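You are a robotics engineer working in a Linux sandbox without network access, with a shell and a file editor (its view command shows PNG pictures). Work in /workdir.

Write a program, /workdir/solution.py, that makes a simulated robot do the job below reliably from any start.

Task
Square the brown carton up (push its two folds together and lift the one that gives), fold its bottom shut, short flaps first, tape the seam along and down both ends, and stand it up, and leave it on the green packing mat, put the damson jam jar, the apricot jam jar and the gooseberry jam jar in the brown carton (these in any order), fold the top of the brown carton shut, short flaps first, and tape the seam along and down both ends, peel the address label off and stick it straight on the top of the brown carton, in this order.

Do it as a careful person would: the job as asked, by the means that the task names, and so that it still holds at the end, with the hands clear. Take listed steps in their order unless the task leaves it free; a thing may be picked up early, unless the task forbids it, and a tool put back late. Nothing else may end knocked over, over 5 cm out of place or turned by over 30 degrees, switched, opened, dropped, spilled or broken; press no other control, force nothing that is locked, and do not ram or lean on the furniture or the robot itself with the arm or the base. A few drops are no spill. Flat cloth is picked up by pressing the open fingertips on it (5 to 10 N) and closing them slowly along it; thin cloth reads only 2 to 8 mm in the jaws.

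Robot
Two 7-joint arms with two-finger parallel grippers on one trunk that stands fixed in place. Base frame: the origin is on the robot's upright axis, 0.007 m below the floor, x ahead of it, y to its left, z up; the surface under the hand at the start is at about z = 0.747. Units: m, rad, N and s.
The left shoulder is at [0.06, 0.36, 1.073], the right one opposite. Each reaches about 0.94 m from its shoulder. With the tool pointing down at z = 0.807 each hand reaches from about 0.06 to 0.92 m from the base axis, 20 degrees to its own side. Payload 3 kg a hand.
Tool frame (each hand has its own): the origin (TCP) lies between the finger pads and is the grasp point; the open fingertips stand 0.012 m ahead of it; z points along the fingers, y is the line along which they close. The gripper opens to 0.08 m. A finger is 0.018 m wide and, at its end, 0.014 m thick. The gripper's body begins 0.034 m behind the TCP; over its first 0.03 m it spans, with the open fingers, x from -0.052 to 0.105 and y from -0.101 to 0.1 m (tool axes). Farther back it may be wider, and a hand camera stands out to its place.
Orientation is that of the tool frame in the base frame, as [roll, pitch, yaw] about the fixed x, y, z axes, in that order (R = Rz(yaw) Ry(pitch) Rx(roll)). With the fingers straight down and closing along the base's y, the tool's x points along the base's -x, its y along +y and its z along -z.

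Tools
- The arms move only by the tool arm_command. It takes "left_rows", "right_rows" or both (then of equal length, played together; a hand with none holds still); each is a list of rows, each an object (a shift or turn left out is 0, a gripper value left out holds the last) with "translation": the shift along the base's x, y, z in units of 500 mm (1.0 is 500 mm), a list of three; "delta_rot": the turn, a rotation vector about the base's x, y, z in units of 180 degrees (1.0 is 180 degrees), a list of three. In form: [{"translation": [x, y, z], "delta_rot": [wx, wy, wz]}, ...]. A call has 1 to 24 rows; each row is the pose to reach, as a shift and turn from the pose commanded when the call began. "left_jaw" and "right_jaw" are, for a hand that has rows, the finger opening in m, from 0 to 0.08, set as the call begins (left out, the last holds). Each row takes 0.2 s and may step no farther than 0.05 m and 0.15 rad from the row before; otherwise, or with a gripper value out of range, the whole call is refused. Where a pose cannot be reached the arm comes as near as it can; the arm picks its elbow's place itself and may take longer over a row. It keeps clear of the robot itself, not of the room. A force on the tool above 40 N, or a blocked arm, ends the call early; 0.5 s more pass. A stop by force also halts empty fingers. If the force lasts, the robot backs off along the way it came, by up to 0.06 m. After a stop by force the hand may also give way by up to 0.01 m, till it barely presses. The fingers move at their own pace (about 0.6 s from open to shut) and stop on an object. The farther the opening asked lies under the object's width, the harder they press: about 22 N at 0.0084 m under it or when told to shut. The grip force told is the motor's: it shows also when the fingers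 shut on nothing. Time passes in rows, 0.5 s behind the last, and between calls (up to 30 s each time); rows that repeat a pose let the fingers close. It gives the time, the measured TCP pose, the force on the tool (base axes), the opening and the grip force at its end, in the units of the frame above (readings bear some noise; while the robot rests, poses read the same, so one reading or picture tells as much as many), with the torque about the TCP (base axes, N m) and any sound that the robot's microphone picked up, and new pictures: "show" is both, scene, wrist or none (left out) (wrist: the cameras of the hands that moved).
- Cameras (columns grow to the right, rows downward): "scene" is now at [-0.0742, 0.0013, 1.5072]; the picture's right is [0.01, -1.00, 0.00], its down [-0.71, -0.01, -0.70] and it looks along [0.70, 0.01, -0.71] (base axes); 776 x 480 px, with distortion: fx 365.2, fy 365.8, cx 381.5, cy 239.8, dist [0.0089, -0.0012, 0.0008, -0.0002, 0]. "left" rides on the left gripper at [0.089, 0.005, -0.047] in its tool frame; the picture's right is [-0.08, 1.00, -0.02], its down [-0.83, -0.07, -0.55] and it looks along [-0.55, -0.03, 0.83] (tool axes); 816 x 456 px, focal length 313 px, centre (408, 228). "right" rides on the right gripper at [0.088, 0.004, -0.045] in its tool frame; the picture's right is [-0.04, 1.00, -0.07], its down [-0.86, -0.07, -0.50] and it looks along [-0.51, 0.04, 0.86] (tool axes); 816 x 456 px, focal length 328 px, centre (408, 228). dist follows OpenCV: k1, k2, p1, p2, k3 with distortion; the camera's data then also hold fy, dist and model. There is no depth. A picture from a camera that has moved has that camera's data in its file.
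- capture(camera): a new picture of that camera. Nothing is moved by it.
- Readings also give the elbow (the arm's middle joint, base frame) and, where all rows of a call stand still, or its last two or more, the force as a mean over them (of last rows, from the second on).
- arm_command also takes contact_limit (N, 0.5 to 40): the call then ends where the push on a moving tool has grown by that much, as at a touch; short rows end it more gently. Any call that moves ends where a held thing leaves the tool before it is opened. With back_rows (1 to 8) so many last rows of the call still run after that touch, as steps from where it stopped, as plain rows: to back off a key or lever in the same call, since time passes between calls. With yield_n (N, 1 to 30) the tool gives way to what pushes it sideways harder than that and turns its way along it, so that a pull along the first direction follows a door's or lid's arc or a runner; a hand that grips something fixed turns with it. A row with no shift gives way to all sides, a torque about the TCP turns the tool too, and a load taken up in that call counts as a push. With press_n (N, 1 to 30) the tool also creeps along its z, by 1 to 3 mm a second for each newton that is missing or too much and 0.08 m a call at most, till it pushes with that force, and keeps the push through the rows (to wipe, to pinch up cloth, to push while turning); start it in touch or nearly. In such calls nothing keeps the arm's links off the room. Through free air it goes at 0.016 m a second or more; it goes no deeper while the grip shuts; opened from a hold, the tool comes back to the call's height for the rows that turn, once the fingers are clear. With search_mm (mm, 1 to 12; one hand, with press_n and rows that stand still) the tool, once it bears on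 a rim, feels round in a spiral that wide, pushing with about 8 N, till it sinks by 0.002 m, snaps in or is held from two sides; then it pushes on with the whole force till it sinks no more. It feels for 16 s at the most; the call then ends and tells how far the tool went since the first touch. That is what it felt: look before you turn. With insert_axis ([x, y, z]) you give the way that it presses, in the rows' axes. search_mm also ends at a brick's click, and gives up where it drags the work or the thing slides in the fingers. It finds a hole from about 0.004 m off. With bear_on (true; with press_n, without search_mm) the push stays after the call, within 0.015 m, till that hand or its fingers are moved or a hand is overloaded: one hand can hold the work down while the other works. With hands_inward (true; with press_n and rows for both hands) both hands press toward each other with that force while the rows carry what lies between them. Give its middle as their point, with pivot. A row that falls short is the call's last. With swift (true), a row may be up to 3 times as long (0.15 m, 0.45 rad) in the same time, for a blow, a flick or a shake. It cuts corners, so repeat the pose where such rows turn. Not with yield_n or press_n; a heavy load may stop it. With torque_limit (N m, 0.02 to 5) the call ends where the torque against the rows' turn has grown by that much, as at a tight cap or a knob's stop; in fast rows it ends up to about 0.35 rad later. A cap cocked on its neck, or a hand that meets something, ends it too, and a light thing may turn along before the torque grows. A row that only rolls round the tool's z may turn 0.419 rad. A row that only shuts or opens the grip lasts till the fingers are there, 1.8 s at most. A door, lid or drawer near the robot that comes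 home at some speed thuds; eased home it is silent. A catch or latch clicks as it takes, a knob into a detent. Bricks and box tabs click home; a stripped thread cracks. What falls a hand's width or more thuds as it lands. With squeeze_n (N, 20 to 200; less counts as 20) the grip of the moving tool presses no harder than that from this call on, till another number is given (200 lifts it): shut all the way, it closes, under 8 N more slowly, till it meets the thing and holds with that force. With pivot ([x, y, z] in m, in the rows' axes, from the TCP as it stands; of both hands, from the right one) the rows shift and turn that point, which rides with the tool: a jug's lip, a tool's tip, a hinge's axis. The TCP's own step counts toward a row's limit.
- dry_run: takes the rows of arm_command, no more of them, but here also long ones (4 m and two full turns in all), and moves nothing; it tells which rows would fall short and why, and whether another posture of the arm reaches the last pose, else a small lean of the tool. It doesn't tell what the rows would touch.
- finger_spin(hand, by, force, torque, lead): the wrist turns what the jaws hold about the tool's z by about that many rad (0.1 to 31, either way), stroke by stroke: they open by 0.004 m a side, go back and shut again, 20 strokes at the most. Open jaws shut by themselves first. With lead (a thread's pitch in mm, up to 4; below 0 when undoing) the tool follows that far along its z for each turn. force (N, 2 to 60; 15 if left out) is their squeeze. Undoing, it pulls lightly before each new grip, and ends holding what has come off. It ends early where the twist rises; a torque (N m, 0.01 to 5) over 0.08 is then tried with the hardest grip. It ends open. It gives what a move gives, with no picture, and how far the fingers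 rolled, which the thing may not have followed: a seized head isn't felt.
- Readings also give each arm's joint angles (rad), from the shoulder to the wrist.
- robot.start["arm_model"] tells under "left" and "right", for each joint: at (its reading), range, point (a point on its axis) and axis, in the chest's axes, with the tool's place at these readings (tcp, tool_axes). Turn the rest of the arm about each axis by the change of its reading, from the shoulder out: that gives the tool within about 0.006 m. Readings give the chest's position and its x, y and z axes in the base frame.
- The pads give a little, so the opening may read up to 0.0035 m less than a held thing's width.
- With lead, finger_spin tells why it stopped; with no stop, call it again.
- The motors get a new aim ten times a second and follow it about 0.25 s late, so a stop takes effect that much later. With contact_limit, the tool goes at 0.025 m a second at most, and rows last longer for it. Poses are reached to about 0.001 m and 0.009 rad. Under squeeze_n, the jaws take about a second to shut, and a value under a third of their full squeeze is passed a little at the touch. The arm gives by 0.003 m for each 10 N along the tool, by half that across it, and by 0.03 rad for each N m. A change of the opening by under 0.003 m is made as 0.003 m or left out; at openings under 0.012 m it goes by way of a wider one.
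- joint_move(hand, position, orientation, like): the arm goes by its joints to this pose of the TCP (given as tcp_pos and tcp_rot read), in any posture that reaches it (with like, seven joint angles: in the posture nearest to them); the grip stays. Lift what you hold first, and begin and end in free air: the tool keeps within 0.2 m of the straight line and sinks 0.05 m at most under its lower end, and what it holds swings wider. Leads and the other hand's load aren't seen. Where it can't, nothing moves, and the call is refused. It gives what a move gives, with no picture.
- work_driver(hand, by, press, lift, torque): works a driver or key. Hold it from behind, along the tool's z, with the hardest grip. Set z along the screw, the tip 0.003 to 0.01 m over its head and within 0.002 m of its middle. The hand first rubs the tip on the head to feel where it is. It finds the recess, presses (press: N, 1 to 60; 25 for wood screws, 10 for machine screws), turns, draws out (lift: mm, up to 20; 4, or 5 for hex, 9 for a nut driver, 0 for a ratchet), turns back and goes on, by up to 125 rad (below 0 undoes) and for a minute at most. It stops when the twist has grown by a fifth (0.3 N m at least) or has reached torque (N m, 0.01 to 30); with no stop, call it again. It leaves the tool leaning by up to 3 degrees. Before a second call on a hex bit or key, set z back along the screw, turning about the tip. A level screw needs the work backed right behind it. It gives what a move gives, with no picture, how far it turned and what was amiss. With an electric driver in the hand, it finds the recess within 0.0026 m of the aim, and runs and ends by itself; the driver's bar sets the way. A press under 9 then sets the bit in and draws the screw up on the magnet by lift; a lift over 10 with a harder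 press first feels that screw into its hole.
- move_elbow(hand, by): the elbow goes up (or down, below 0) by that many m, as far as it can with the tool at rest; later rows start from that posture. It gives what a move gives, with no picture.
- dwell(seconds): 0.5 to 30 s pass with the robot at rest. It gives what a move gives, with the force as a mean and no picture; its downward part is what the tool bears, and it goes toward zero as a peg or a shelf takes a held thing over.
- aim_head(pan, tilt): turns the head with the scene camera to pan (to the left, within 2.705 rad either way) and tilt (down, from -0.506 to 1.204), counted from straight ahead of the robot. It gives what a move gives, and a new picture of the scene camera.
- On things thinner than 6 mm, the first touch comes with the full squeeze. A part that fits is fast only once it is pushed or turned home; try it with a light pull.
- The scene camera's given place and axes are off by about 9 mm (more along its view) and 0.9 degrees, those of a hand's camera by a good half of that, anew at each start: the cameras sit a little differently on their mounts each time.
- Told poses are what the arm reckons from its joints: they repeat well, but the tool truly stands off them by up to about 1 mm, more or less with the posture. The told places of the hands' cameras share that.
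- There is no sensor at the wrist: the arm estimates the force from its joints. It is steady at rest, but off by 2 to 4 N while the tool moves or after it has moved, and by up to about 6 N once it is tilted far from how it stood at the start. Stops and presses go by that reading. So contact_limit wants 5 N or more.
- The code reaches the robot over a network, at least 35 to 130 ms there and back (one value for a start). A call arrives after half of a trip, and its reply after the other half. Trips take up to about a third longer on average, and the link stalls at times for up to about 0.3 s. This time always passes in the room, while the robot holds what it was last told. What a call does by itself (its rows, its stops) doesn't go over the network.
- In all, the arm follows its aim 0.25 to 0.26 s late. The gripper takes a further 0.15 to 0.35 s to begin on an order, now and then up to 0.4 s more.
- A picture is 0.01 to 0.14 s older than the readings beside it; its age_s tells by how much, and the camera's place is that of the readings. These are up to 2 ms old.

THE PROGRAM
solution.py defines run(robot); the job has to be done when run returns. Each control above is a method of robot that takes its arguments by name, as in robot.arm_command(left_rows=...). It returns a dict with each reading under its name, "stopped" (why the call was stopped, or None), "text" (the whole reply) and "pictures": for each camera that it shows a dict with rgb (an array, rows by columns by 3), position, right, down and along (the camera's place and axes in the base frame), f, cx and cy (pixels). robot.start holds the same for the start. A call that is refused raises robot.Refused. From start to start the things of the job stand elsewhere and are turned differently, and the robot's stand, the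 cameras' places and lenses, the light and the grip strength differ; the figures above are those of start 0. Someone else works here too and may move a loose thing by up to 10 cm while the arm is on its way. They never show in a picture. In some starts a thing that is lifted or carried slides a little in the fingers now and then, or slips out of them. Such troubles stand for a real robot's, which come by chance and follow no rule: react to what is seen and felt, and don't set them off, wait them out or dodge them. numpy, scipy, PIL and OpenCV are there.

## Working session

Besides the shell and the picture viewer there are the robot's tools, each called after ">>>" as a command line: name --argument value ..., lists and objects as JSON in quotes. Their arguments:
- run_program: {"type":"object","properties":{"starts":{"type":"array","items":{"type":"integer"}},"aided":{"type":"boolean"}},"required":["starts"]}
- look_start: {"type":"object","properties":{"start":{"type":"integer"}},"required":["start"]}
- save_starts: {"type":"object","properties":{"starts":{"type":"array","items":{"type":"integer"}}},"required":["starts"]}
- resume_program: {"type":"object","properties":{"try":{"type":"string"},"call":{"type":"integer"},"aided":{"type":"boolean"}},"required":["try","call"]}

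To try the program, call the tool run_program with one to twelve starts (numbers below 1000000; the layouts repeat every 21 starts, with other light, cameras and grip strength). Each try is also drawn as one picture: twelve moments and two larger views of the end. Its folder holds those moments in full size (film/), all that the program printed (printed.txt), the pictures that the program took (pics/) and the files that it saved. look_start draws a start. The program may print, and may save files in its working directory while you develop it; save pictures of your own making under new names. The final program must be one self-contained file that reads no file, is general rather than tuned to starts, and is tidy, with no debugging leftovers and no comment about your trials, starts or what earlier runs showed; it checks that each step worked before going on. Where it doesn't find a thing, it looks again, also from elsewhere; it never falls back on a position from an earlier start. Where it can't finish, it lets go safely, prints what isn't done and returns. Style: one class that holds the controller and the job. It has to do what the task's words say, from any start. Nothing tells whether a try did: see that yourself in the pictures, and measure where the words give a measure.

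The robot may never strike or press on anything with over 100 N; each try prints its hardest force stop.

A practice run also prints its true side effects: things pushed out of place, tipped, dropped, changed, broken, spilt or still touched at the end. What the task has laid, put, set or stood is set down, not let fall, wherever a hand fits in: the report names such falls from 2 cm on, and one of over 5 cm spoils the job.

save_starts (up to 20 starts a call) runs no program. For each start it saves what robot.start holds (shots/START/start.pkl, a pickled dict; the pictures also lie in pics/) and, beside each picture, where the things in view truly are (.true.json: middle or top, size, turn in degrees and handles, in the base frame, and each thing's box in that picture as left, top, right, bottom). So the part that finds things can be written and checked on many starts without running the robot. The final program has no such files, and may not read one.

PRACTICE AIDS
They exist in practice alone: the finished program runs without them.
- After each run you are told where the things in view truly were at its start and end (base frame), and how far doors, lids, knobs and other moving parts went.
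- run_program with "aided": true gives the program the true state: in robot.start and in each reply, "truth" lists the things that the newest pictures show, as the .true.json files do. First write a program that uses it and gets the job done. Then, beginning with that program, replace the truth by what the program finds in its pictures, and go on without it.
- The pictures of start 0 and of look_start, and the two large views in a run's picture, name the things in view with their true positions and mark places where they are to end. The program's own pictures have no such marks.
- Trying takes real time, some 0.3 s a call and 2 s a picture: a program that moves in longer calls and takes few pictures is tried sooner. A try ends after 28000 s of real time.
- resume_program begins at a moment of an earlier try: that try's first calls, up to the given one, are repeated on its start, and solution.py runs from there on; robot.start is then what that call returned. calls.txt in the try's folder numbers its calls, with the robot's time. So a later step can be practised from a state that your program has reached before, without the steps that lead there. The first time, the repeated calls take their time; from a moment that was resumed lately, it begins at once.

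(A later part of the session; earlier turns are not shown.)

```bash
cd /workdir && cat src/a_head.py src/b_move.py
```

```text
"""Erects a flat carton, packs three jam jars into it, tapes it shut and labels it."""
from functools import partial
from types import SimpleNamespace

import cv2
import numpy as np
from scipy.spatial.transform import Rotation

X, Y, Z = np.eye(3)
DEG = np.pi / 180
SIDE = {'left': 1, 'right': -1}
SHOULDER = np.array([0.06, -0.36, 1.073])  # the right one; the left arm is its mirror image
JOINT_LOW = np.array([-2.86, -1.728, -2.86, 0.105, -2.86, -0.576, -3.648])
JOINT_HIGH = np.array([2.86, 1.728, 2.86, 3.037, 2.86, 3.124, 2.077])

# Colours as (log red/green, log green/blue), and the RGB weights that set a colour off from its surroundings.
HUES = {'card': (0.2, 0.32), 'mat': (-0.5, 0.2), 'table': (-0.24, -0.17), 'white': (0.0, 0.02),
        'red': (0.8, 0.05), 'orange': (0.48, 0.68), 'purple': (0.3, -0.48), 'lime': (-0.42, 0.58)}
KINDS = list(HUES) + ['black', 'unseen']
TINTS = {'card': (1, -0.6, -0.4), 'mat': (0, 1, -1), 'white': (0.2, 0.2, 0.6),
         'orange': (1, 0, -1), 'purple': (0.6, -1, 0.4), 'lime': (0, 1, -1)}
LIDS = {'purple': 'damson', 'orange': 'apricot', 'lime': 'gooseberry'}

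# The carton's inner measures, and how far its flaps' creases lie from its middle.
LENGTH, WIDTH, BOARD, FLAP = 0.2, 0.14, 0.0036, 0.0717
LONG_RIM, SHORT_RIM, LID = 0.048, 0.0443, 0.05
END, FLANK = (LENGTH + BOARD) / 2, (WIDTH + BOARD) / 2
BOTTOM, TOP, LONG, SHORT = 0, 1, slice(0, 4, 2), slice(1, 4, 2)
# For each stance: the carton's axes (lengthwise, across, toward its top) and the height of its 'place'.
STANCES = {'lying': (np.array([Y, Z, X]).T, 0), 'inverted': (np.array([X, -Y, -Z]).T, 0.119),
           'on end': (np.array([-Z, -Y, -X]).T, 0.1036), 'on its side': (np.array([-Y, Z, -X]).T, 0.0736),
           'upright': (np.eye(3), LID)}

MAT, LABEL = (0.3, 0.38, 0), (0.088, 0.059, 0)
JAR, FEEDER = 0.063, 0.075  # heights
# The tape gun's axes: from its handle to its roller, to the roll's side, off its side plate; origin under the roll.
ROLLER, HANDLE = np.array([0.1064, -0.061, 0.029]), np.array([-0.0706, -0.027, 0.029])


def but(*kinds):
    return [kind for kind in KINDS if kind not in (*kinds, 'unseen')]


def vec(*values):
    return np.array(values, float)


def unit(v):
    return v / np.linalg.norm(v)


def turn(axis, angle):
    return Rotation.from_rotvec(unit(axis) * angle).as_matrix()


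def heading(angle):
    return vec(np.cos(angle), np.sin(angle), 0)


def wrap(angle, period=2 * np.pi):
    return (angle + period / 2) % period - period / 2


def grid(xs, ys, zs):
    return np.array([(x, y, z) for x in xs for y in ys for z in zs], float)


def patch(length, width, count=5):
    return grid(*[np.linspace(-0.5, 0.5, count) * size for size in (length, width)], [0])


def border(length, width):
    points = patch(1, 1, 7)
    return points[abs(points).max(1) > 0.49] * (length, width, 0)


def ring(radius, heights, count=20):
    return np.array([radius * heading(2 * np.pi * i / count) + z * Z for i in range(count) for z in heights])


def posed(thing, points):
    """Points of a thing's own frame in the base frame."""
    return thing['place'] + np.asarray(points) @ turn(Z, thing['yaw']).T


def clearance(points, thing, *areas):
    """How far points lie outside rectangles (x range, y range) of a thing's frame, seen from above."""
    local = ((points - thing['place']) @ turn(Z, thing['yaw']))[:, None, :2]
    outside = np.maximum(np.array(areas)[..., 0] - local, local - np.array(areas)[..., 1])
    return (np.linalg.norm(np.maximum(outside, 0), axis=2) + np.minimum(outside.max(2), 0)).min(1)


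def frame(fingers, camera):
    """Tool axes from the way that the fingers point and the side on which the camera sits."""
    across = unit(np.cross(fingers, camera))
    return np.column_stack([np.cross(across, unit(fingers)), across, unit(fingers)])


def leaning(out, tilt, camera=None):
    """Tool axes with the fingers down and the wrist leaning toward out by tilt degrees."""
    return frame(-Z * np.cos(tilt * DEG) - out * np.sin(tilt * DEG), out if camera is None else camera)


def tip(point, axes, x=0.0, y=0.0):
    """The tool pose that puts a point of the fingertips' plane on the given point."""
    return point - axes @ vec(x, y, 0.012), axes


def moved(pose, shift):
    return pose[0] + shift, pose[1]


class Packer:
    """The robot's controller and the packing job.

    A move that does not go as planned raises InterruptedError, and its step is tried again.
    A step that cannot be done raises RuntimeError.
    """

    def __init__(self, robot):
        self.robot = robot
        self.reply = robot.start
        self.aim = {hand: self.pose(hand) for hand in SIDE}
        self.trim = {camera: np.zeros(6) for camera in ('scene', *SIDE)}
        self.table = 0.74
        self.felt = {}
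        self.jars, self.spots = {}, {}
        self.box = self.mat = self.gun = self.label = self.overview = self.bay = self.bench = self.shots = None

    # ------------------------------------------------------------------ moving

    def pose(self, hand):
        return vec(*self.reply[hand + '_tcp_pos']), Rotation.from_euler('xyz', self.reply[hand + '_tcp_rot']).as_matrix()

    def force(self, hand):
        return vec(*self.reply[hand + '_wrist_force'])

    def glide(self, ways, step=0.04, swivel=0.13, jaw=None, **options):
        """Takes the hands through their lists of poses together; step and swivel are the most for one row."""
        paths = {hand: [self.aim[hand]] for hand in ways}
        for goals in zip(*ways.values()):
            legs = [(path, *path[-1], *self.change(path[-1], goal)) for path, goal in zip(paths.values(), goals)]
            count = int(max(max(np.linalg.norm(shift) / step, np.linalg.norm(twist) / swivel)
                            for *_, shift, twist in legs) * 0.999) + 1
            for path, place, axes, shift, twist in legs:
                path += [(place + k * shift, Rotation.from_rotvec(k * twist).as_matrix() @ axes)
                         for k in np.arange(1, count + 1) / count]
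        if jaw is not None:
            options.update({hand + '_jaw': jaw for hand in ways})
        for first in range(1, max(map(len, paths.values())), 24):
            for hand, path in paths.items():
                changes = [self.change(self.aim[hand], pose) for pose in path[first:first + 24]]
                options[hand + '_rows'] = [{'translation': (shift / 0.5).tolist(), 'delta_rot': (twist / np.pi).tolist()}
                                           for shift, twist in changes]
            self.order(self.robot.arm_command, {hand: path[:first + 24][-1] for hand, path in paths.items()}, options)

    @staticmethod
    def change(start, goal):
        return goal[0] - start[0], Rotation.from_matrix(goal[1] @ start[1].T).as_rotvec()

    def order(self, control, goals, arguments):
        """Runs one control and keeps track of the poses that the robot was last told."""
        try:
            self.reply = control(**arguments)
        except self.robot.Refused as refusal:
            raise InterruptedError(f'refused: {refusal}') from None
        self.aim.update(goals)
        if self.reply['stopped']:
            self.aim.update({hand: self.pose(hand) for hand in SIDE})
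            raise InterruptedError(self.reply['stopped'])
        short = [hand for hand in goals if f'{hand} hand out of reach' in self.reply['text']]
        self.aim.update({hand: self.pose(hand) for hand in short})
        if any(np.linalg.norm(self.aim[hand][0] - goals[hand][0]) > 0.03 for hand in short):
            raise InterruptedError('out of reach')

    def move(self, hand, *poses, **options):
        self.glide({hand: poses}, **options)

    def move_both(self, pose_of, *stages, **options):
        self.glide({hand: [pose_of(hand, *stage) for stage in stages] for hand in SIDE}, **options)

    def shift(self, hand, *shifts, **options):
        self.move(hand, *[moved(self.aim[hand], shift) for shift in shifts], **options)

    def grip(self, hand, jaw, squeeze=200):
        self.shift(hand, 0 * Z, jaw=jaw, squeeze_n=squeeze)
        return self.reply[hand + '_grip_width']

    def grasp(self, hand, least, most):
        if not least < self.grip(hand, 0) < most:
            raise InterruptedError('the fingers missed')

    def wait(self, seconds):
        self.reply = self.robot.dwell(seconds=seconds)

    def touch(self, hand, depth):
        """Lowers the hand bit by bit till it presses on something; tells how far it went down."""
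        height, idle = self.aim[hand][0][2], self.force(hand)[2]
        for _ in range(int(depth / 0.0015)):
            self.shift(hand, -0.0015 * Z)
            if self.force(hand)[2] - idle > 6:
                return height - self.pose(hand)[0][2]
        raise InterruptedError('nothing to touch')

    @staticmethod
    def posture(hand, place, axes):
        """Joint angles for a tool pose, with the elbow high and the joints far from their stops; None if too far."""
        def between(a, b, axis):
            return np.arctan2((np.cross(a, b) * axis).sum(1), (a * b).sum(1))

        mirror = vec(1, -SIDE[hand], 1)
        x, z = axes[:, 0] * mirror, axes[:, 2] * mirror
        q7 = np.tile(np.linspace(JOINT_LOW[6], JOINT_HIGH[6], 230), 2)
        crank = np.outer(np.sin(q7), np.cross(z, x)) - np.outer(np.cos(q7), x)
        wrist = place * mirror - 0.207 * z - 0.088 * crank - SHOULDER
        with np.errstate(invalid='ignore', divide='ignore'):
            q4 = 0.467 + np.arccos(((wrist ** 2).sum(1) - 0.3266 ** 2 - 0.3928 ** 2) / (2 * 0.3266 * 0.3928))
            cos, sin = np.cos(q4)[:, None], np.sin(q4)[:, None]
            along, aside = 0.384 + 0.316 * cos + 0.0825 * sin, 0.0825 * (cos - 1) - 0.316 * sin
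            a, b = wrist @ z, (wrist * crank).sum(1)
            q6 = wrap(np.arctan2(b, a) + np.repeat([1, -1], 230) * np.arccos(along[:, 0] / np.hypot(a, b)))
            forearm = np.outer(np.cos(q6), z) + crank * np.sin(q6)[:, None]
            under = (wrist - forearm * along) / aside
            hinge, upper = np.cross(forearm, under), forearm * cos - under * sin
            sign = np.sign((np.cross(Z, upper) * hinge).sum(1))
            q1 = np.arctan2(sign * upper[:, 1], sign * upper[:, 0])
            q3 = between(np.column_stack([-np.sin(q1), np.cos(q1), 0 * q1]), hinge, upper)
            q5 = between(hinge, np.cross(crank, z), forearm)
            angles = np.column_stack([q1, sign * np.arccos(upper[:, 2]), q3, q4, q5, q6, q7])
            margin = np.minimum(angles - JOINT_LOW, JOINT_HIGH - angles).min(1)
        elbow = wrist - 0.384 * forearm + 0.0825 * under
        merit = np.where(margin > 0, elbow[:, 2] + 0.5 * np.minimum(margin, 0.5) - 0.03 * abs(q5), -np.inf)
        return angles[merit.argmax()].tolist() if (margin > 0).any() else None

    def swing(self, hand, pose):
        """Goes through free air to a pose by the joints, and so into a good posture."""
        like = self.posture(hand, *pose)
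        arguments = dict(hand=hand, position=pose[0].tolist(), like=like,
                         orientation=Rotation.from_matrix(pose[1]).as_euler('xyz').tolist())
        for _ in range(3 if like else 0):
            try:
                return self.order(self.robot.joint_move, {hand: pose}, arguments)
            except InterruptedError as trouble:
                if not str(trouble).startswith('refused'):
                    raise
        return self.move(hand, pose)

    def stand_by(self, *hands, aside=0.0):
        """Brings the hands high up beside the carton, from where their cameras see all of it."""
        middle = np.clip(self.panels(self.box).mean((0, 1)), (0.62, -0.25, 0), (0.72, 0.1, 0))
        for hand in hands or SIDE:
            out = SIDE[hand] * Y
            self.swing(hand, (middle + 0.24 * out + vec(-0.02 - aside, 0, self.table + 0.34 + aside), leaning(out, 15)))

    def let_go(self):
        """Eases the fingers open and draws the hands out and up."""
        for hand in SIDE:
            place, axes = self.aim[hand]
            back = place - 0.02 * axes[:, 2]
            try:
                self.grip(hand, min(self.reply[hand + '_grip_width'] + 0.014, 0.08))
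                self.move(hand, (back, axes), (vec(*back[:2], max(back[2], self.table + 0.28)), axes), step=0.015)
            except InterruptedError:
                continue
```

```bash
cd /workdir && cat src/c_see.py
```

```text
    # ------------------------------------------------------------------ seeing

    def look(self, *cameras):
        self.wait(0.5)
        return [self.develop(name, self.robot.capture(camera=name)['pictures'][name]) for name in cameras]

    @staticmethod
    def develop(camera, picture):
        """A picture with its camera's data and the kind of colour of each pixel."""
        rgb = cv2.GaussianBlur(np.asarray(picture['rgb'], np.float32), (0, 0), 0.8)
        logs = np.log(rgb + 4)
        chroma = logs[..., :2] - logs[..., 1:]
        kind = np.argmin([((chroma - np.float32(hue)) ** 2).sum(-1) for hue in HUES.values()], axis=0)
        light = rgb.max(-1) / np.median(rgb.max(-1))
        for name, least in (('white', 0.8), ('table', 0.45)):
            kind[(kind == KINDS.index(name)) & (light < least)] = KINDS.index('black')
        kind[[0, -1]] = kind[:, [0, -1]] = KINDS.index('unseen')
        axes = np.column_stack([picture[name] for name in ('right', 'down', 'along')])
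        return SimpleNamespace(camera=camera, rgb=rgb, kind=kind.astype(np.int8), place=vec(*picture['position']),
                               axes=Rotation.from_matrix(axes).as_matrix(), dist=picture.get('dist'),
                               focal=vec(picture['f'], picture.get('fy', picture['f'])),
                               centre=vec(picture['cx'], picture['cy']) - 0.5)

    def project(self, shot, points, trim=None):
        """Where points of the base frame lie in a picture. The trim corrects the camera's told mounting."""
        trim = self.trim[shot.camera] if trim is None else trim
        local = (points - shot.place - shot.axes @ trim[:3]) @ (shot.axes @ cv2.Rodrigues(trim[3:])[0])
        flat = np.clip(local[..., :2] / np.maximum(local[..., 2:], 1e-3), -8, 8)
        if shot.dist is not None:
            k1, k2, p1, p2, k3 = shot.dist
            r2 = np.minimum((flat ** 2).sum(-1, keepdims=True), 3)
            skew = vec(p2, p1)
            flat = flat * (1 + r2 * (k1 + r2 * (k2 + r2 * k3)) + 2 * (flat @ skew)[..., None]) + r2 * skew
        return flat * shot.focal + shot.centre

    @staticmethod
    def shows(shot, pixels, kinds):
        """Whether these pixels have one of these kinds of colour."""
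        rows, columns = shot.kind.shape
        u, v = np.moveaxis((pixels + 0.5).astype(int), -1, 0)
        return np.array([name in kinds for name in KINDS])[shot.kind[v.clip(0, rows - 1), u.clip(0, columns - 1)]]

    def share(self, shots, points, kinds):
        """The share of the points that the pictures show in these kinds of colour."""
        hits, seen = 0, 0.1
        for shot in shots:
            pixels = self.project(shot, points)
            hits = hits + self.shows(shot, pixels, kinds).mean(-1)
            seen = seen + self.shows(shot, pixels, but()).mean(-1)
        return hits / np.maximum(seen, len(shots) / 3)

    def search(self, shots, marks, places, yaws=(0,)):
        """The place and yaw at which all marks (points, kinds of colour) agree best with the pictures."""
        scores = np.array([np.prod([self.share(shots, places[:, None] + points @ turn(Z, yaw).T, kinds)
                                    for points, kinds in marks], axis=0) for yaw in yaws])
        i, j = np.unravel_index(scores.argmax(), scores.shape)
        return {'place': places[j].copy(), 'yaw': yaws[i], 'score': scores[i, j]}

    def edges(self, shot, solids, kinds, reach, trim=None):
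        """Pairs points on the joint outline of convex solids with colour edges up to reach pixels away."""
        pixels = self.project(shot, np.vstack(solids), trim)
        covered = np.zeros(shot.kind.shape, np.uint8)
        samples, first = [], 0
        for solid in solids:
            hull = first + cv2.convexHull(np.float32(pixels[first:first + len(solid)]), returnPoints=False).ravel()
            first += len(solid)
            cv2.fillConvexPoly(covered, np.int32(pixels[hull] * 16), 1, shift=4)
            for a, b in zip(hull, np.roll(hull, -1)):
                count = min(int(np.linalg.norm(pixels[b] - pixels[a]) / 5 + 0.7), 80)
                samples += [(a, b, (k + 0.5) / count) for k in range(count)]
        a, b, share = np.reshape(samples, (-1, 3)).T
        a, b = a.astype(int), b.astype(int)
        blend = np.eye(first)[a] * (1 - share[:, None]) + np.eye(first)[b] * share[:, None]
        spots = self.project(shot, blend @ np.vstack(solids), trim)
        normals = (pixels[b] - pixels[a]) @ np.array([[0, -1], [1, 0]])
        normals /= np.linalg.norm(normals, axis=1, keepdims=True)
        beyond = spots + 2.5 * normals
        keep = ~self.shows(shot, beyond, ['unseen'])
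        keep[keep] = covered[tuple((beyond[keep] + 0.5).astype(int).T[::-1])] == 0
        blend, spots, normals = blend[keep], spots[keep], normals[keep]
        if not keep.any():
            return blend, spots, normals, 0
        steps = np.arange(-reach - 1.5, reach + 1.6, 0.5)
        lines = np.float32(spots[:, None] + steps[:, None] * normals[:, None])
        profile = cv2.remap(shot.rgb, lines[..., 0], lines[..., 1], cv2.INTER_CUBIC) @ vec(*TINTS[kinds[0]])
        fall = profile[:, :-4] - profile[:, 4:]
        lines, across = lines[:, 3:-3], 3 * normals[:, None]
        before, here, after = fall[:, :-2], fall[:, 1:-1], fall[:, 2:]
        crest = (here > before) & (here >= after) & (here > 4)
        crest &= self.shows(shot, lines - across, kinds) & ~self.shows(shot, lines + across, [*kinds, 'unseen'])
        found = np.flatnonzero(crest.any(1))
        best = found, (here * crest / (1 + (steps[3:-3] / reach) ** 2))[found].argmax(1)
        shift = 0.25 * (after - before)[best] / (2 * here - before - after)[best]
        return blend[found], lines[best] + shift[:, None] * normals[found], normals[found], len(spots)

    def fit(self, shots, shape, guess, slack, reaches=(20, 12, 6, 4, 3, 3)):
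        """Adjusts the entries of a guess that slack names till the shape's outlines lie on the pictures' edges.

        The shape maps such a state to (solids, kinds of colour) pairs. The result's 'match' is the share of the
        outline that lies on an edge.
        """
        spread = np.concatenate([np.ravel(value) for value in slack.values()])
        ends = np.cumsum([np.size(value) for value in slack.values()])
        free = np.eye(len(spread))[spread > 0]

        def state(x):
            changes = np.split(x @ free * spread, ends[:-1])
            return {**guess, **{name: guess[name] + change.reshape(np.shape(guess[name]))
                                for name, change in zip(slack, changes)}}

        def misses(x):
            now = state(x)
            corners = [np.vstack(solids) for solids, _ in shape(now)]
            return np.concatenate([((self.project(shot, blend @ corners[part], now.get(shot.camera)) - spots)
                                    * normals).sum(1) for shot, part, blend, spots, normals, _ in pairs])

        x = np.zeros(len(free))
        for reach in reaches:
            at = state(x)
            pairs = [(shot, part, *self.edges(shot, solids, kinds, reach, at.get(shot.camera)))
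                     for part, (solids, kinds) in enumerate(shape(at)) for shot in shots]
            miss = misses(x)
            slope = np.column_stack([(misses(x + 1e-3 * e) - miss) / 1e-3 for e in np.eye(len(x))])
            step = np.zeros(len(x))
            for scale in np.geomspace(reach, reach / 6, 6):
                weight = 1 / (1 + ((miss + slope @ step) / scale) ** 2) / 4
                step = -np.linalg.solve(slope.T * weight @ slope + np.eye(len(x)), slope.T * weight @ miss + x)
            x = x + step
        return {**state(x), 'match': (abs(misses(x)) < 1.2).sum() / max(sum(pair[-1] for pair in pairs), 1)}

    def panels(self, box):
        """The corners of the carton's four walls and eight flaps."""
        slant = vec(-np.cos(box['angle']), np.sin(box['angle']), 0)
        solids = []
        for wall, (along, span, other, rim) in enumerate([(X, LENGTH, -WIDTH * slant, LONG_RIM),
                                                          (slant, WIDTH, LENGTH * X, SHORT_RIM),
                                                          (-X, LENGTH, WIDTH * slant, LONG_RIM),
                                                          (-slant, WIDTH, -LENGTH * X, SHORT_RIM)]):
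            out = np.cross(along, Z)
            middle = (other + BOARD * out) / 2
            slab = grid((-0.5, 0.5), (-0.5, 0.5), (0, 1))
            solids.append(middle - rim * Z + slab @ np.array([(span + 0.0024) * along, BOARD * out, 2 * rim * Z]))
            for end, fold in zip((-Z, Z), box['flaps'][:, wall]):
                cos, sin = np.cos(fold), np.sin(fold)
                solids.append(middle + rim * end + slab @ np.array(
                    [(span - 0.005) * along, BOARD * (cos * out + sin * end), FLAP * (cos * end - sin * out)]))
        solids = np.array(solids)
        if box['stance'] == 'lying':
            solids += WIDTH / 2 * slant + BOARD * Y
        return posed(box, solids @ STANCES[box['stance']][0].T)

    def carton_shape(self, box):
        return [(self.panels(box), ('card', 'orange'))]

    def gun_shape(self, gun):
        web = np.array([(x, y, z) for x, y in ((0.047, 0.028), (0.115, -0.054)) for z in (0.005, 0.053)])
        solids = ring(0.0537, (0.0055, 0.054), 28), grid((-0.188, -0.06), (-0.037, -0.017), (0.0146, 0.0437)), web
        return [([posed(gun, solid) for solid in solids], ('orange', 'red', 'card'))]

    def sheet_shape(self, size, kind):
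        return lambda sheet: [([posed(sheet, grid((-0.5, 0.5), (-0.5, 0.5), [0]) * size)], (kind,))]

    def table_top(self, step, height=0.0, near=None, span=0.13):
        """Places over the table: all that are within reach, or those around a given one."""
        if near is None:
            return grid(np.arange(0.45, 1.0, step), np.arange(-0.85, 0.65, step), [self.table + height])
        offsets = np.arange(-span, span + step / 2, step)
        return grid(near[0] + offsets, near[1] + offsets, [self.table + height])

    def locate(self, shots, marks, height, step, yaws=(0,), near=None):
        """A coarse search for marks, and a finer one around its result."""
        found = self.search(shots, marks, self.table_top(step, height, near), yaws)
        yaws = found['yaw'] + np.ptp(yaws) / len(yaws) * np.linspace(-0.8, 0.8, min(len(yaws), 5))
        return self.search(shots, marks, self.table_top(step / 3, height, found['place'], step), yaws)

    def calibrate(self, doubt):
        """Corrects the cameras' mountings till all survey pictures agree on the flat carton's outline."""
        shots, box = self.overview
        mounting = vec(0.003, 0.003, 0.009, 0.006, 0.006, 0.006)
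        guess = {**box, **self.trim, 'place': vec(*box['place'][:2], self.table)}
        slack = dict(place=vec(0.02, 0.02, doubt), yaw=0.1, scene=2 * mounting, left=mounting, right=mounting)
        box = self.fit(shots, self.carton_shape, guess, slack, (24, 16, 10, 6, 4, 3, 3))
        trim = {camera: box.pop(camera) for camera in self.trim}
        if box['match'] < 0.45:
            return None
        self.overview, self.trim, self.table = (shots, box), trim, box['place'][2]
        return box

    def find_flat_carton(self, shots):
        marks = [(patch(0.21, 0.31), ['card']), (border(0.27, 0.375), but('card'))]
        found = self.locate(shots[:5], marks, 0.005, 0.03, np.arange(-90, 90, 12) * DEG)
        for yaw in (found['yaw'], wrap(found['yaw'] + np.pi)):
            self.overview = shots, dict(place=found['place'] + WIDTH / 2 * heading(yaw + np.pi / 2), yaw=yaw,
                                      angle=2 * DEG, flaps=np.zeros((2, 4)), stance='lying')
            box = self.calibrate(0.01)
            if box is None:
                return None
            # The slot between the upper layer's flaps tells the carton's bottom from its top.
            if self.shade(shots, box, -0.04) > self.shade(shots, box, -0.1):
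                return box
        return None

    def shade(self, shots, box, offset):
        """How much darker than the card beside it a line across the flat carton's flaps is."""
        points = posed(box, grid((-0.1, -0.085, -0.07, 0.07, 0.085, 0.1), offset + vec(-0.01, 0, 0.01), [0.01]))
        total = 0
        for shot in shots:
            pixels = np.float32(self.project(shot, points)).reshape(-1, 3, 2)
            red = cv2.remap(shot.rgb[..., 0], pixels[..., 0], pixels[..., 1], cv2.INTER_LINEAR)
            total += (red @ vec(1, -2, 1))[self.shows(shot, pixels[:, ::2], ['card']).all(1)].sum()
        return total

    def find_carton(self, shots, box, loose):
        """Finds the carton from a guess: by the area that it covers, then by its edges.

        Loose names what may be far from the guess: 'angle' (between its walls) or the flaps of BOTTOM or TOP.
        """
        worths = vec(*[{'card': 1, 'orange': 1, 'mat': -2, 'table': -2}.get(kind, -0.2) for kind in KINDS])
        areas = [worths[shot.kind[::4, ::4]] * (4 * np.linalg.norm(box['place'] - shot.place) / shot.focal[0]) ** 2
                 for shot in shots]

        def cover(state):
            solids, total = self.panels(state), 0
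            for shot, area in zip(shots, areas):
                mask = np.zeros(area.shape, np.uint8)
                for corners in self.project(shot, solids):
                    cv2.fillConvexPoly(mask, cv2.convexHull(np.int32(corners * 4)), 1, shift=4)
                total += area[mask > 0].sum()
            return total

        flaps = np.full((2, 4), 0.02)
        flaps[[end for end in loose if end != 'angle']] = 0.15
        dials = [('place', 0.02 * X), ('place', 0.02 * Y), ('yaw', 0.12)] + [('angle', 0.2)] * ('angle' in loose)
        dials += [('flaps', 0.3 * one) for one in np.eye(8).reshape(8, 2, 4)[flaps.ravel() > 0.1]]
        for fineness in (1, 1, 0.4, 0.2):
            for name, notch in dials:
                trials = [{**box, name: box[name] + k * fineness * notch} for k in sorted(range(-5, 6), key=abs)]
                box = max((trial for trial in trials if trial['angle'] > 0 and abs(trial['flaps']).max() < 2),
                          key=lambda trial: cover(trial) + 1e-4 * (trial is trials[0]), default=box)
        slack = dict(place=vec(0.01, 0.01, 0), yaw=0.1, angle=min(0.1, box['angle'] / 4), flaps=flaps)
        box = self.fit(shots, self.carton_shape, box, slack, (12, 8, 5, 4, 3, 3))
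        return {**box, 'score': cover(box) * box['match']}

    def find_mat(self, shots):
        marks = [(border(0.27, 0.35), ['mat']), (border(0.27, 0.35), ['mat', 'card']),
                 (border(0.33, 0.41), but('mat'))]
        found = self.locate(shots[:5], marks, 0, 0.024, np.arange(-40, 41, 8) * DEG)
        mat = self.fit(shots, self.sheet_shape(MAT, 'mat'), found, dict(place=vec(0.01, 0.01, 0), yaw=0.1), (12, 6, 3))
        return mat if mat['match'] > 0.15 else None

    def find_gun(self, shots):
        handle = grid(np.linspace(-0.175, -0.075, 5), [-0.027], [0.04])
        marks = [(ring(0.02, [0.054], 4), ['red']), (ring(0.045, [0.05], 6), ['orange']), (handle, ['red']),
                 (grid((-0.17, -0.12), (-0.08, 0.03), [0.02]), but('red'))]
        found = self.locate(shots[:5], marks, 0, 0.021, np.arange(-180, 180, 10) * DEG)
        gun = self.fit(shots, self.gun_shape, found, dict(place=vec(0.01, 0.01, 0), yaw=0.1), (10, 6, 4, 3, 3))
        return gun if gun['match'] > 0.3 else None

    def find_jar(self, shots, kind, near=None, floor=0.0):
        """The middle of the top of the lid of this colour."""
        def lid(jar):
            return [([jar['place'] + ring(0.0215, (0, -0.013))], (kind,))]

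        marks = [(np.vstack([ring(0.013, [0], 6), 0 * Z]), [kind]), (ring(0.04, [0], 8), but(kind, 'red'))]
        found = self.locate(shots, marks, floor + JAR - 0.004, 0.01, near=near)
        found['place'] += 0.004 * Z
        jar = self.fit(shots, lid, found, dict(place=vec(0.01, 0.01, 0.003)), (8, 5, 3, 3))
        return jar if jar['match'] > 0.25 and found['score'] > 0.2 else None

    def find_label(self, shots):
        rim = grid((-0.01, 0.03, 0.06, 0.09), (-0.045, 0.045), [0])
        marks = [(patch(0.07, 0.044, 3), ['white']), (np.vstack([rim, 0.06 * X, 0.09 * X]), ['black']),
                 (border(0.2, 0.2) + 0.04 * X, but('black'))]
        found = self.locate(shots, marks, FEEDER, 0.021, np.arange(-90, 91, 15) * DEG)
        slack = dict(place=vec(0.01, 0.01, 0.001), yaw=0.1)
        label = self.fit(shots, self.sheet_shape(LABEL, 'white'), found, slack, (10, 6, 4, 3, 3))
        return label if label['match'] > 0.3 else None
```

```bash
cd /workdir && sed -n 1,330p src/d_job.py
```

```text
    # ------------------------------------------------------------------ keeping track

    def tour(self, aside=0.0):
        """Pictures of the whole table, with the hands' cameras turned every way."""
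        def pose(hand, x, y, z, bearing, tilt):
            return vec(x - aside, SIDE[hand] * (y + aside), z + aside), leaning(heading(SIDE[hand] * bearing * DEG), tilt)

        for hand in SIDE:
            self.swing(hand, pose(hand, 0.5, 0.42, 1.1, 180, 10))
        shots = self.look('scene', *SIDE)
        for view in ((0.56, 0.19, 1.03, 165, 0), (0.68, 0.24, 1.03, 30, -15), (0.64, 0.24, 1.08, 90, 15)):
            self.move_both(pose, view, jaw=0.08)
            shots += self.look(*SIDE)
        return shots

    def seek(self, name, find, shots=None):
        """Finds a thing in the given pictures, or else in new ones from elsewhere."""
        found = find(shots) if shots else None
        for aside in (0.0, 0.04, 0.08):
            found = found or find(self.tour(aside))
        if not found:
            raise RuntimeError(f'the {name} is not to be found')
        return found

    def home_in(self, hand, name, find, thing, hover):
        """Hovers over a thing and follows it till it is seen where the hand expects it."""
        for _ in range(5):
            hover(thing)
            seen = find(self.look(hand, 'scene'))
            if seen and np.linalg.norm(seen['place'] - thing['place']) < 0.012:
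                return seen
            self.shift(hand, 0.06 * Z)
            if not seen:
                self.let_go()
            thing = seen or self.seek(name, find)
        raise RuntimeError(f'the {name} cannot be pinned down')

    def expect(self, stance, place, yaw):
        """The carton as it would be in another stance and place."""
        return {**self.box, 'stance': stance, 'yaw': yaw, 'place': vec(*place[:2], self.table + STANCES[stance][1])}

    def inspect(self, loose=(), others=()):
        """Looks at the carton from three sides; others are the stances that it may have instead of the expected."""
        for aside in (0.0, 0.05, 0.1):
            self.stand_by(aside=aside)
            self.move_both(self.aim.get, (), jaw=0.08)
            self.shots = self.look('scene', *SIDE)
            box = self.find_carton(self.shots, self.box, loose)
            if box['match'] < 0.55:
                guesses = [self.expect(stance, box['place'], self.box['yaw'] + quarter * np.pi / 2)
                           for stance in {self.box['stance'], *others} for quarter in (0, -1, 1)]
                box = max([box] + [self.find_carton(self.shots, guess, loose) for guess in guesses],
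                          key=lambda found: found['score'])
            if box['match'] > 0.35:
                self.box = box
                return
        raise RuntimeError('the carton is not to be made out')

    def check_unmoved(self, *hands):
        """Breaks off if the table shows where the carton was."""
        walls = self.panels(self.box)[::3]
        points = (0.75 * walls + 0.25 * walls.mean(1, keepdims=True)).reshape(-1, 3)
        if self.share(self.look('scene', *hands), 0.9 * points + 0.1 * points.mean(0), ['table', 'mat']) > 0.05:
            raise InterruptedError('the carton has moved')

    def attempt(self, action, *arguments):
        try:
            action(*arguments)
            return True
        except InterruptedError:
            self.let_go()
            return False

    def achieve(self, action, done, tries=3, **expected):
        """Repeats an action on the carton, with a look after each time, till it has worked."""
        for _ in range(tries):
            if done():
                return True
            self.attempt(action)
            self.inspect(**expected)
        return done()

    @staticmethod
    def require(fact, failure):
        if not fact:
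            raise RuntimeError(failure)

    def is_at(self, goal, distance, angle):
        return (np.linalg.norm((self.box['place'] - goal['place'])[:2]) < distance
                and abs(wrap(self.box['yaw'] - goal['yaw'])) < angle * DEG)

    def ahead_and_left(self):
        return turn(Z, self.box['yaw']).T[:2]

    # ------------------------------------------------------------------ making room

    def survey(self):
        """Finds everything, and chooses where to square the carton (bay), work on it (bench) and keep the jars."""
        self.box = self.seek('carton', self.find_flat_carton)
        shots = self.overview[0]
        self.mat = self.seek('mat', self.find_mat, shots)
        self.gun = self.seek('tape gun', self.find_gun, shots)
        self.label = self.seek('label', self.find_label, shots)
        for kind, name in LIDS.items():
            self.jars[kind] = self.seek(name + ' jar', partial(self.find_jar, kind=kind), shots)
        self.plan(shots)

    def plan(self, shots):
        feeder = posed(self.label, np.vstack([border(0.12, 0.12) + 0.04 * X, border(*LABEL[:2])]))
        roll = np.vstack(self.gun_shape(self.gun)[0][0][::2])
        handle = posed(self.gun, grid(np.linspace(-0.188, -0.06, 6), (-0.037, -0.017), [0]))
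        hands, cameras = ((-0.118, 0.118), (-0.28, 0.16)), ((-0.035, 0.035), (-0.37, 0.23))
        x, y, _ = self.mat['place']

        def merit(bay):
            room = min(clearance(np.vstack([feeder, roll]), bay, hands, cameras).min(),
                       clearance(handle, bay, hands).min(), 0.02)
            return (room + 0.1 * min(clearance(handle, bay, cameras).min(), 0.01) - 0.03 * abs(bay['yaw'])
                    - abs(bay['place'] - 0.67 * X) @ (0.06, 0.03, 0))

        places = grid(np.arange(max(0.6, x - 0.13), x + 0.01, 0.01), y + np.arange(-0.1, 0.13, 0.01), [self.table])
        self.bay = max(({'place': place, 'yaw': yaw} for place in places for yaw in np.arange(-12, 13, 4) * DEG), key=merit)
        easiest = vec(0.66, min(-0.06, 0.66 - x, feeder[:, 1].min() - 0.215), self.table)
        on_mat = np.clip((easiest - self.mat['place']) @ turn(Z, self.mat['yaw']), (-0.043, -0.1, 0), (0.043, 0.1, 0))
        self.bench = {'place': posed(self.mat, on_mat), 'yaw': 0.0}

        spots = posed(self.mat, grid(np.arange(-0.15, 0.1, 0.01), np.arange(-0.62, -0.35, 0.01), [0]))
        bare = self.share(shots, (spots[:, None] + ring(0.05, [0], 8))[:, :, None], ['table']).min(1)
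        room = np.min([clearance(spots, self.gun, ((-0.19, 0.125), (-0.075, 0.055)), ((-0.135, -0.04), (-0.13, 0.075))),
                       clearance(spots, self.bay, hands, cameras), 0.8 - np.hypot(*(spots - SHOULDER).T[:2]),
                       *[np.hypot(*(spots - jar['place']).T[:2]) - 0.03 for jar in self.jars.values()]], axis=0)
        for kind in LIDS:
            self.spots[kind] = spots[np.argmax(np.minimum(room, 0.05) + 0.1 * np.minimum(bare, 0.25)
                                               - spots @ (0.01, 0.02, 0))]
            room = np.minimum(room, np.linalg.norm(spots - self.spots[kind], axis=1) - 0.025)

    def lift_jar(self, kind, height):
        """Takes a jar by its lid with the right hand; returns the tool's axes."""
        def grip_pose(jar, above):
            reach = (jar['place'] - SHOULDER) * (1, 1, 0)
            lack = np.linalg.norm(reach) - 0.75
            axes = leaning(unit(reach), -280 * lack) if lack > 0.02 else leaning(-unit(reach), 0)
            return vec(*jar['place'][:2], self.table + height) - above * axes[:, 2], axes

        def hover(jar):
            self.swing('right', grip_pose(jar, 0.16))
            self.move('right', grip_pose(jar, 0.05), jaw=0.062)

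        find = partial(self.find_jar, kind=kind)
        jar = self.jars[kind] = self.home_in('right', LIDS[kind] + ' jar', find, self.jars[kind], hover)
        self.move('right', moved(grip_pose(jar, 0), 0.025 * Z), grip_pose(jar, 0), step=0.012)
        self.grasp('right', 0.034, 0.056)
        self.shift('right', 0.03 * Z, step=0.006)
        self.move('right', grip_pose(jar, 0.1), step=0.02)
        return self.aim['right'][1]

    def park_jar(self, kind):
        height, spot = JAR - 0.004, self.spots[kind]
        axes = self.lift_jar(kind, height)
        down = vec(*spot[:2], self.table + height), axes
        self.move('right', moved(down, 0.085 * Z), moved(down, 0.012 * Z), step=0.025)
        self.jars[kind] = {'place': spot + JAR * Z}
        self.move('right', down, step=0.004)
        self.grip('right', 0.062)
        self.shift('right', 0.13 * Z)

    def make_room(self):
        self.survey()
        for kind in sorted(LIDS, key=lambda lid: np.linalg.norm(self.jars[lid]['place'] - SHOULDER)):
            self.require(any(self.attempt(self.park_jar, kind) for _ in range(4)), 'a jar is in the way')
        self.shift('right', 0.12 * Z)
        self.inspect()
        self.achieve(self.drag, lambda: self.is_at(self.bay, 0.008, 4), tries=6)
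        self.require(self.is_at(self.bay, 0.02, 12), 'the flat carton will not slide')

    def drag(self):
        """Slides the flat carton toward the bay under the fingertips; circling helps it to follow a wide turn."""
        twist = np.clip(wrap(self.bay['yaw'] - self.box['yaw']), -1.6, 1.6)
        bearing = wrap(self.box['yaw'] + twist / 2 + 0.6, np.pi) - np.pi / 2 - 0.6 - twist / 2

        def pose(thing, share, height):
            return posed(thing, vec(0, -0.06, height)), leaning(heading(bearing + share * twist), 0)

        self.swing('right', pose(self.box, 0, 0.16))
        self.move('right', pose(self.box, 0, 0.1), jaw=0.08)
        self.check_unmoved('right')
        self.move('right', pose(self.box, 0, 0.029), step=0.015)
        self.touch('right', 0.02)
        height = self.aim['right'][0][2] - self.table
        circles = int(abs(twist) / (35 * DEG) + 0.8)
        way = [pose(self.bay, 0 if circles else 1.2, height)]
        way += [moved(pose(self.bay, k, height), 0.02 * (X - heading(2 * np.pi * circles * k)))
                for k in np.linspace(0, 1, 12 * circles + 1)[1:]]
        self.move('right', *way, step=0.014)
        self.box = self.expect('lying', self.bay['place'], self.box['yaw'] + 0.8 * twist)
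        self.shift('right', 0.2 * Z)

    # ------------------------------------------------------------------ erecting the carton

    def fold_pose(self, hand, across, height, tilt):
        """The fingertips' inner edge beside the lying carton."""
        left = self.ahead_and_left()[1]
        point = vec(*self.box['place'][:2], self.felt.get(hand, self.table) + height) + across * left
        return tip(point, leaning(SIDE[hand] * left, tilt), -0.009)

    def push_square(self):
        """Pushes the two folds together, lifts the right one and bends it past square, for it springs back."""
        start = max(self.box['angle'] / DEG, 2) if self.box['angle'] > 5 * DEG else 2

        def pose(hand, angle, gap=0.0, above=0.0):
            eased = min(1, angle / 34)
            slide = np.diff(np.interp((start, angle), (25, 70), (0, -0.04)))[0]
            if hand == 'left':
                across = 0.0927 + 0.006 * eased + np.interp(angle, (68, 84, 92), (0, 0.012, 0.026))
                return self.fold_pose(hand, across + slide + gap, 0.0025 + 0.005 * eased + above, 7.5 + 10.5 * eased)
            across = -0.092 - 0.007 * eased - WIDTH * np.cos(angle * DEG)
            height = 0.0045 + WIDTH * np.sin(angle * DEG) - 0.005 * eased + np.interp(angle, (100, 135), (0, 0.002))
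            return self.fold_pose(hand, across + slide - gap, height + above, 4)

        self.move_both(pose, (start, 0.018, 0.11), jaw=0.05)
        self.check_unmoved(*SIDE)
        self.move_both(pose, (start, 0.018, 0.005), step=0.02)
        if not self.felt and start == 2:
            self.feel_table()
        self.move_both(pose, (start, 0.014), (start,), step=0.004)
        self.move_both(pose, *[(angle,) for angle in np.linspace(start, max(start, 92), 46)])
        left = self.ahead_and_left()[1]
        self.shift('left', 0.01 * left, 0.02 * left + 0.1 * Z, 0.17 * left + 0.2 * Z)
        self.move('right', *[pose('right', angle) for angle in np.linspace(94, 143 if start < 60 else 147, 24)])
        self.wait(3)
        self.move('right', *[pose('right', angle) for angle in np.linspace(140, 72, 18)], pose('right', 72, 0.03, 0.08))
        self.box = {**self.box, 'angle': np.pi / 2, 'place': self.box['place'] - 0.04 * (start < 45) * left}

    def feel_table(self):
        """Touches the table beside both folds, and tunes the cameras to the height found."""
        felt = {}
        for hand, across in (('right', -0.255), ('left', 0.115)):
            self.move(hand, self.fold_pose(hand, across, 0.007, 0))
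            felt[hand] = self.table + 0.007 - self.touch(hand, 0.02)
        self.felt, self.table = felt, np.mean(list(felt.values()))
        self.calibrate(0.0004)
        self.box = self.expect('lying', self.box['place'], self.box['yaw'])

    def square_up(self):
        self.achieve(self.push_square, lambda: self.box['angle'] > 80 * DEG, tries=4, loose=['angle'])
        self.require(self.box['angle'] > 70 * DEG, 'the carton will not open')

    def tip_up(self, stance, yaw):
        """Takes the lying carton by its upper near flap and tips it up over its far edge onto the bench."""
        ahead, left = self.ahead_and_left()
        corners = (self.panels(self.box) - vec(0, 0, self.table)) @ turn(Z, self.box['yaw'])
        depth = STANCES[stance][1]
        middle = corners[::3].mean((0, 1))
        height = corners[::3].mean(1)[:, 2].max()
        length = depth + 0.056 + (SHORT_RIM if self.box['stance'] == 'on end' else LONG_RIM)
        edge = ahead * (middle[0] + depth) + left * middle[1] + self.table * Z
        goal = vec(min(self.bench['place'][0], 0.665 if stance == 'inverted' else 0.7), self.bench['place'][1], self.table)
        reach = edge - length * ahead - SHOULDER
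        skew = np.clip(np.arctan2(reach[1], reach[0]) - 30 * DEG - wrap(self.box['yaw']), -0.3, 0.15)

        def pose(share, back=0.0):
            tilt = turn(Z, wrap(self.box['yaw']) * (1 - share)) @ turn(Y, share * np.pi / 2)
            pivot = edge + share * (goal - height / 2 * X - edge)
            return pivot + tilt @ vec(-length - back, 0, height), tilt @ frame(heading(skew), -Y)

        self.swing('right', moved(pose(0, 0.03), (0.33 - height) * Z))
        self.move('right', pose(0, 0.045), jaw=0.04, step=0.03)
        self.check_unmoved('right')
        self.move('right', pose(0), step=0.015)
        self.grasp('right', 0.0015, 0.008)
        self.move('right', *[pose(share) for share in np.linspace(0.125, 1, 8)], step=0.015, swivel=0.07)
        self.box = self.expect(stance, goal, yaw)
        self.grip('right', 0.04)
        self.shift('right', 0.04 * Z, vec(-0.06, -0.04, 0.09), step=0.02)

    def slide_to(self, goal, wall):
        """Slides and turns the standing carton by the upright flap of the wall in that direction of its own frame."""
        start = dict(self.box)
        rim = 0.056 + (SHORT_RIM if wall[0] else LONG_RIM)

        def pose(share):
            yaw = start['yaw'] + share * wrap(goal['yaw'] - start['yaw'])
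            place = start['place'] + share * (goal['place'] - start['place']) * (1, 1, 0)
            side = turn(Z, yaw) @ np.cross(wall, Z)
            return posed({'place': place, 'yaw': yaw}, wall * (END, FLANK, 0) + rim * Z), leaning(side, 15)

        self.move('right', moved(pose(0), 0.045 * Z), jaw=0.05)
        self.check_unmoved('right')
        self.move('right', pose(0), step=0.015)
        self.grasp('right', 0.0015, 0.008)
        self.move('right', *[pose(share) for share in np.linspace(0.125, 1, 8)], step=0.015, swivel=0.1)
        self.box = self.expect(start['stance'], goal['place'], goal['yaw'])
        self.grip('right', 0.04)
        self.shift('right', 0.04 * Z, vec(-0.04, -0.04, 0.08), step=0.02)

    def crease_bottom_short_flaps(self):
        """Bends both short flaps deep into the inverted carton, so that they spring back to level."""
        def pose(hand, outward, height, tilt=30):
            out = SIDE[hand] * self.ahead_and_left()[0]
            axes = leaning(out, tilt, self.ahead_and_left()[1])
            return tip(self.box['place'] + out * (END + outward) + Z * (SHORT_RIM + height), axes, y=-SIDE[hand] * 0.04)

        for hand in SIDE:
            self.swing(hand, pose(hand, 0.03, 0.15))
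        self.move_both(pose, (0.03, 0.1), jaw=0.08)
        self.check_unmoved(*SIDE)
        self.move_both(pose, (0.03, 0.055))
        way = [(-0.035, 0.02), (-0.03, 0), (-0.028, -0.018), (-0.024, -0.026), (-0.019, -0.03, 25)]
        self.move_both(pose, (-0.02, 0.045), *way, (-0.016, -0.031, 22.5), step=0.008)
        self.wait(10)
        self.box['flaps'][BOTTOM, SHORT] = np.pi / 2
        self.move_both(pose, *way[::-1], (-0.035, 0.04), (0, 0.14), step=0.012)

    def flap_pose(self, hand, angle, radius, tilt, above=0.0, face=1):
        """Both fingertips on the outer (face 1) or inner face of the long flap on that hand's side."""
        out = SIDE[hand] * self.ahead_and_left()[1]
        point = self.on_flap(out, FLANK, LONG_RIM + above, angle, radius, face)
        return tip(point, leaning(out, tilt), -0.0085 * face)

    def end_flap_pose(self, hand, angle, radius, above=0.0, *, face, tilt, aside, finger):
        """One fingertip on a short flap: the near one for the left hand, the far one for the right."""
        ahead, out = SIDE[hand] * self.ahead_and_left()
        axes = leaning(out, tilt)
        point = self.on_flap(-ahead, END, SHORT_RIM + above, angle, radius, face) + aside * out
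        return tip(point, axes, 0.0085, -finger * np.sign(axes[:, 1] @ ahead))

    def on_flap(self, out, distance, rim, angle, radius, face):
        cos, sin = np.cos(angle * DEG), np.sin(angle * DEG)
        return (self.box['place'] + out * distance + Z * rim + radius * (Z * cos - out * sin)
```

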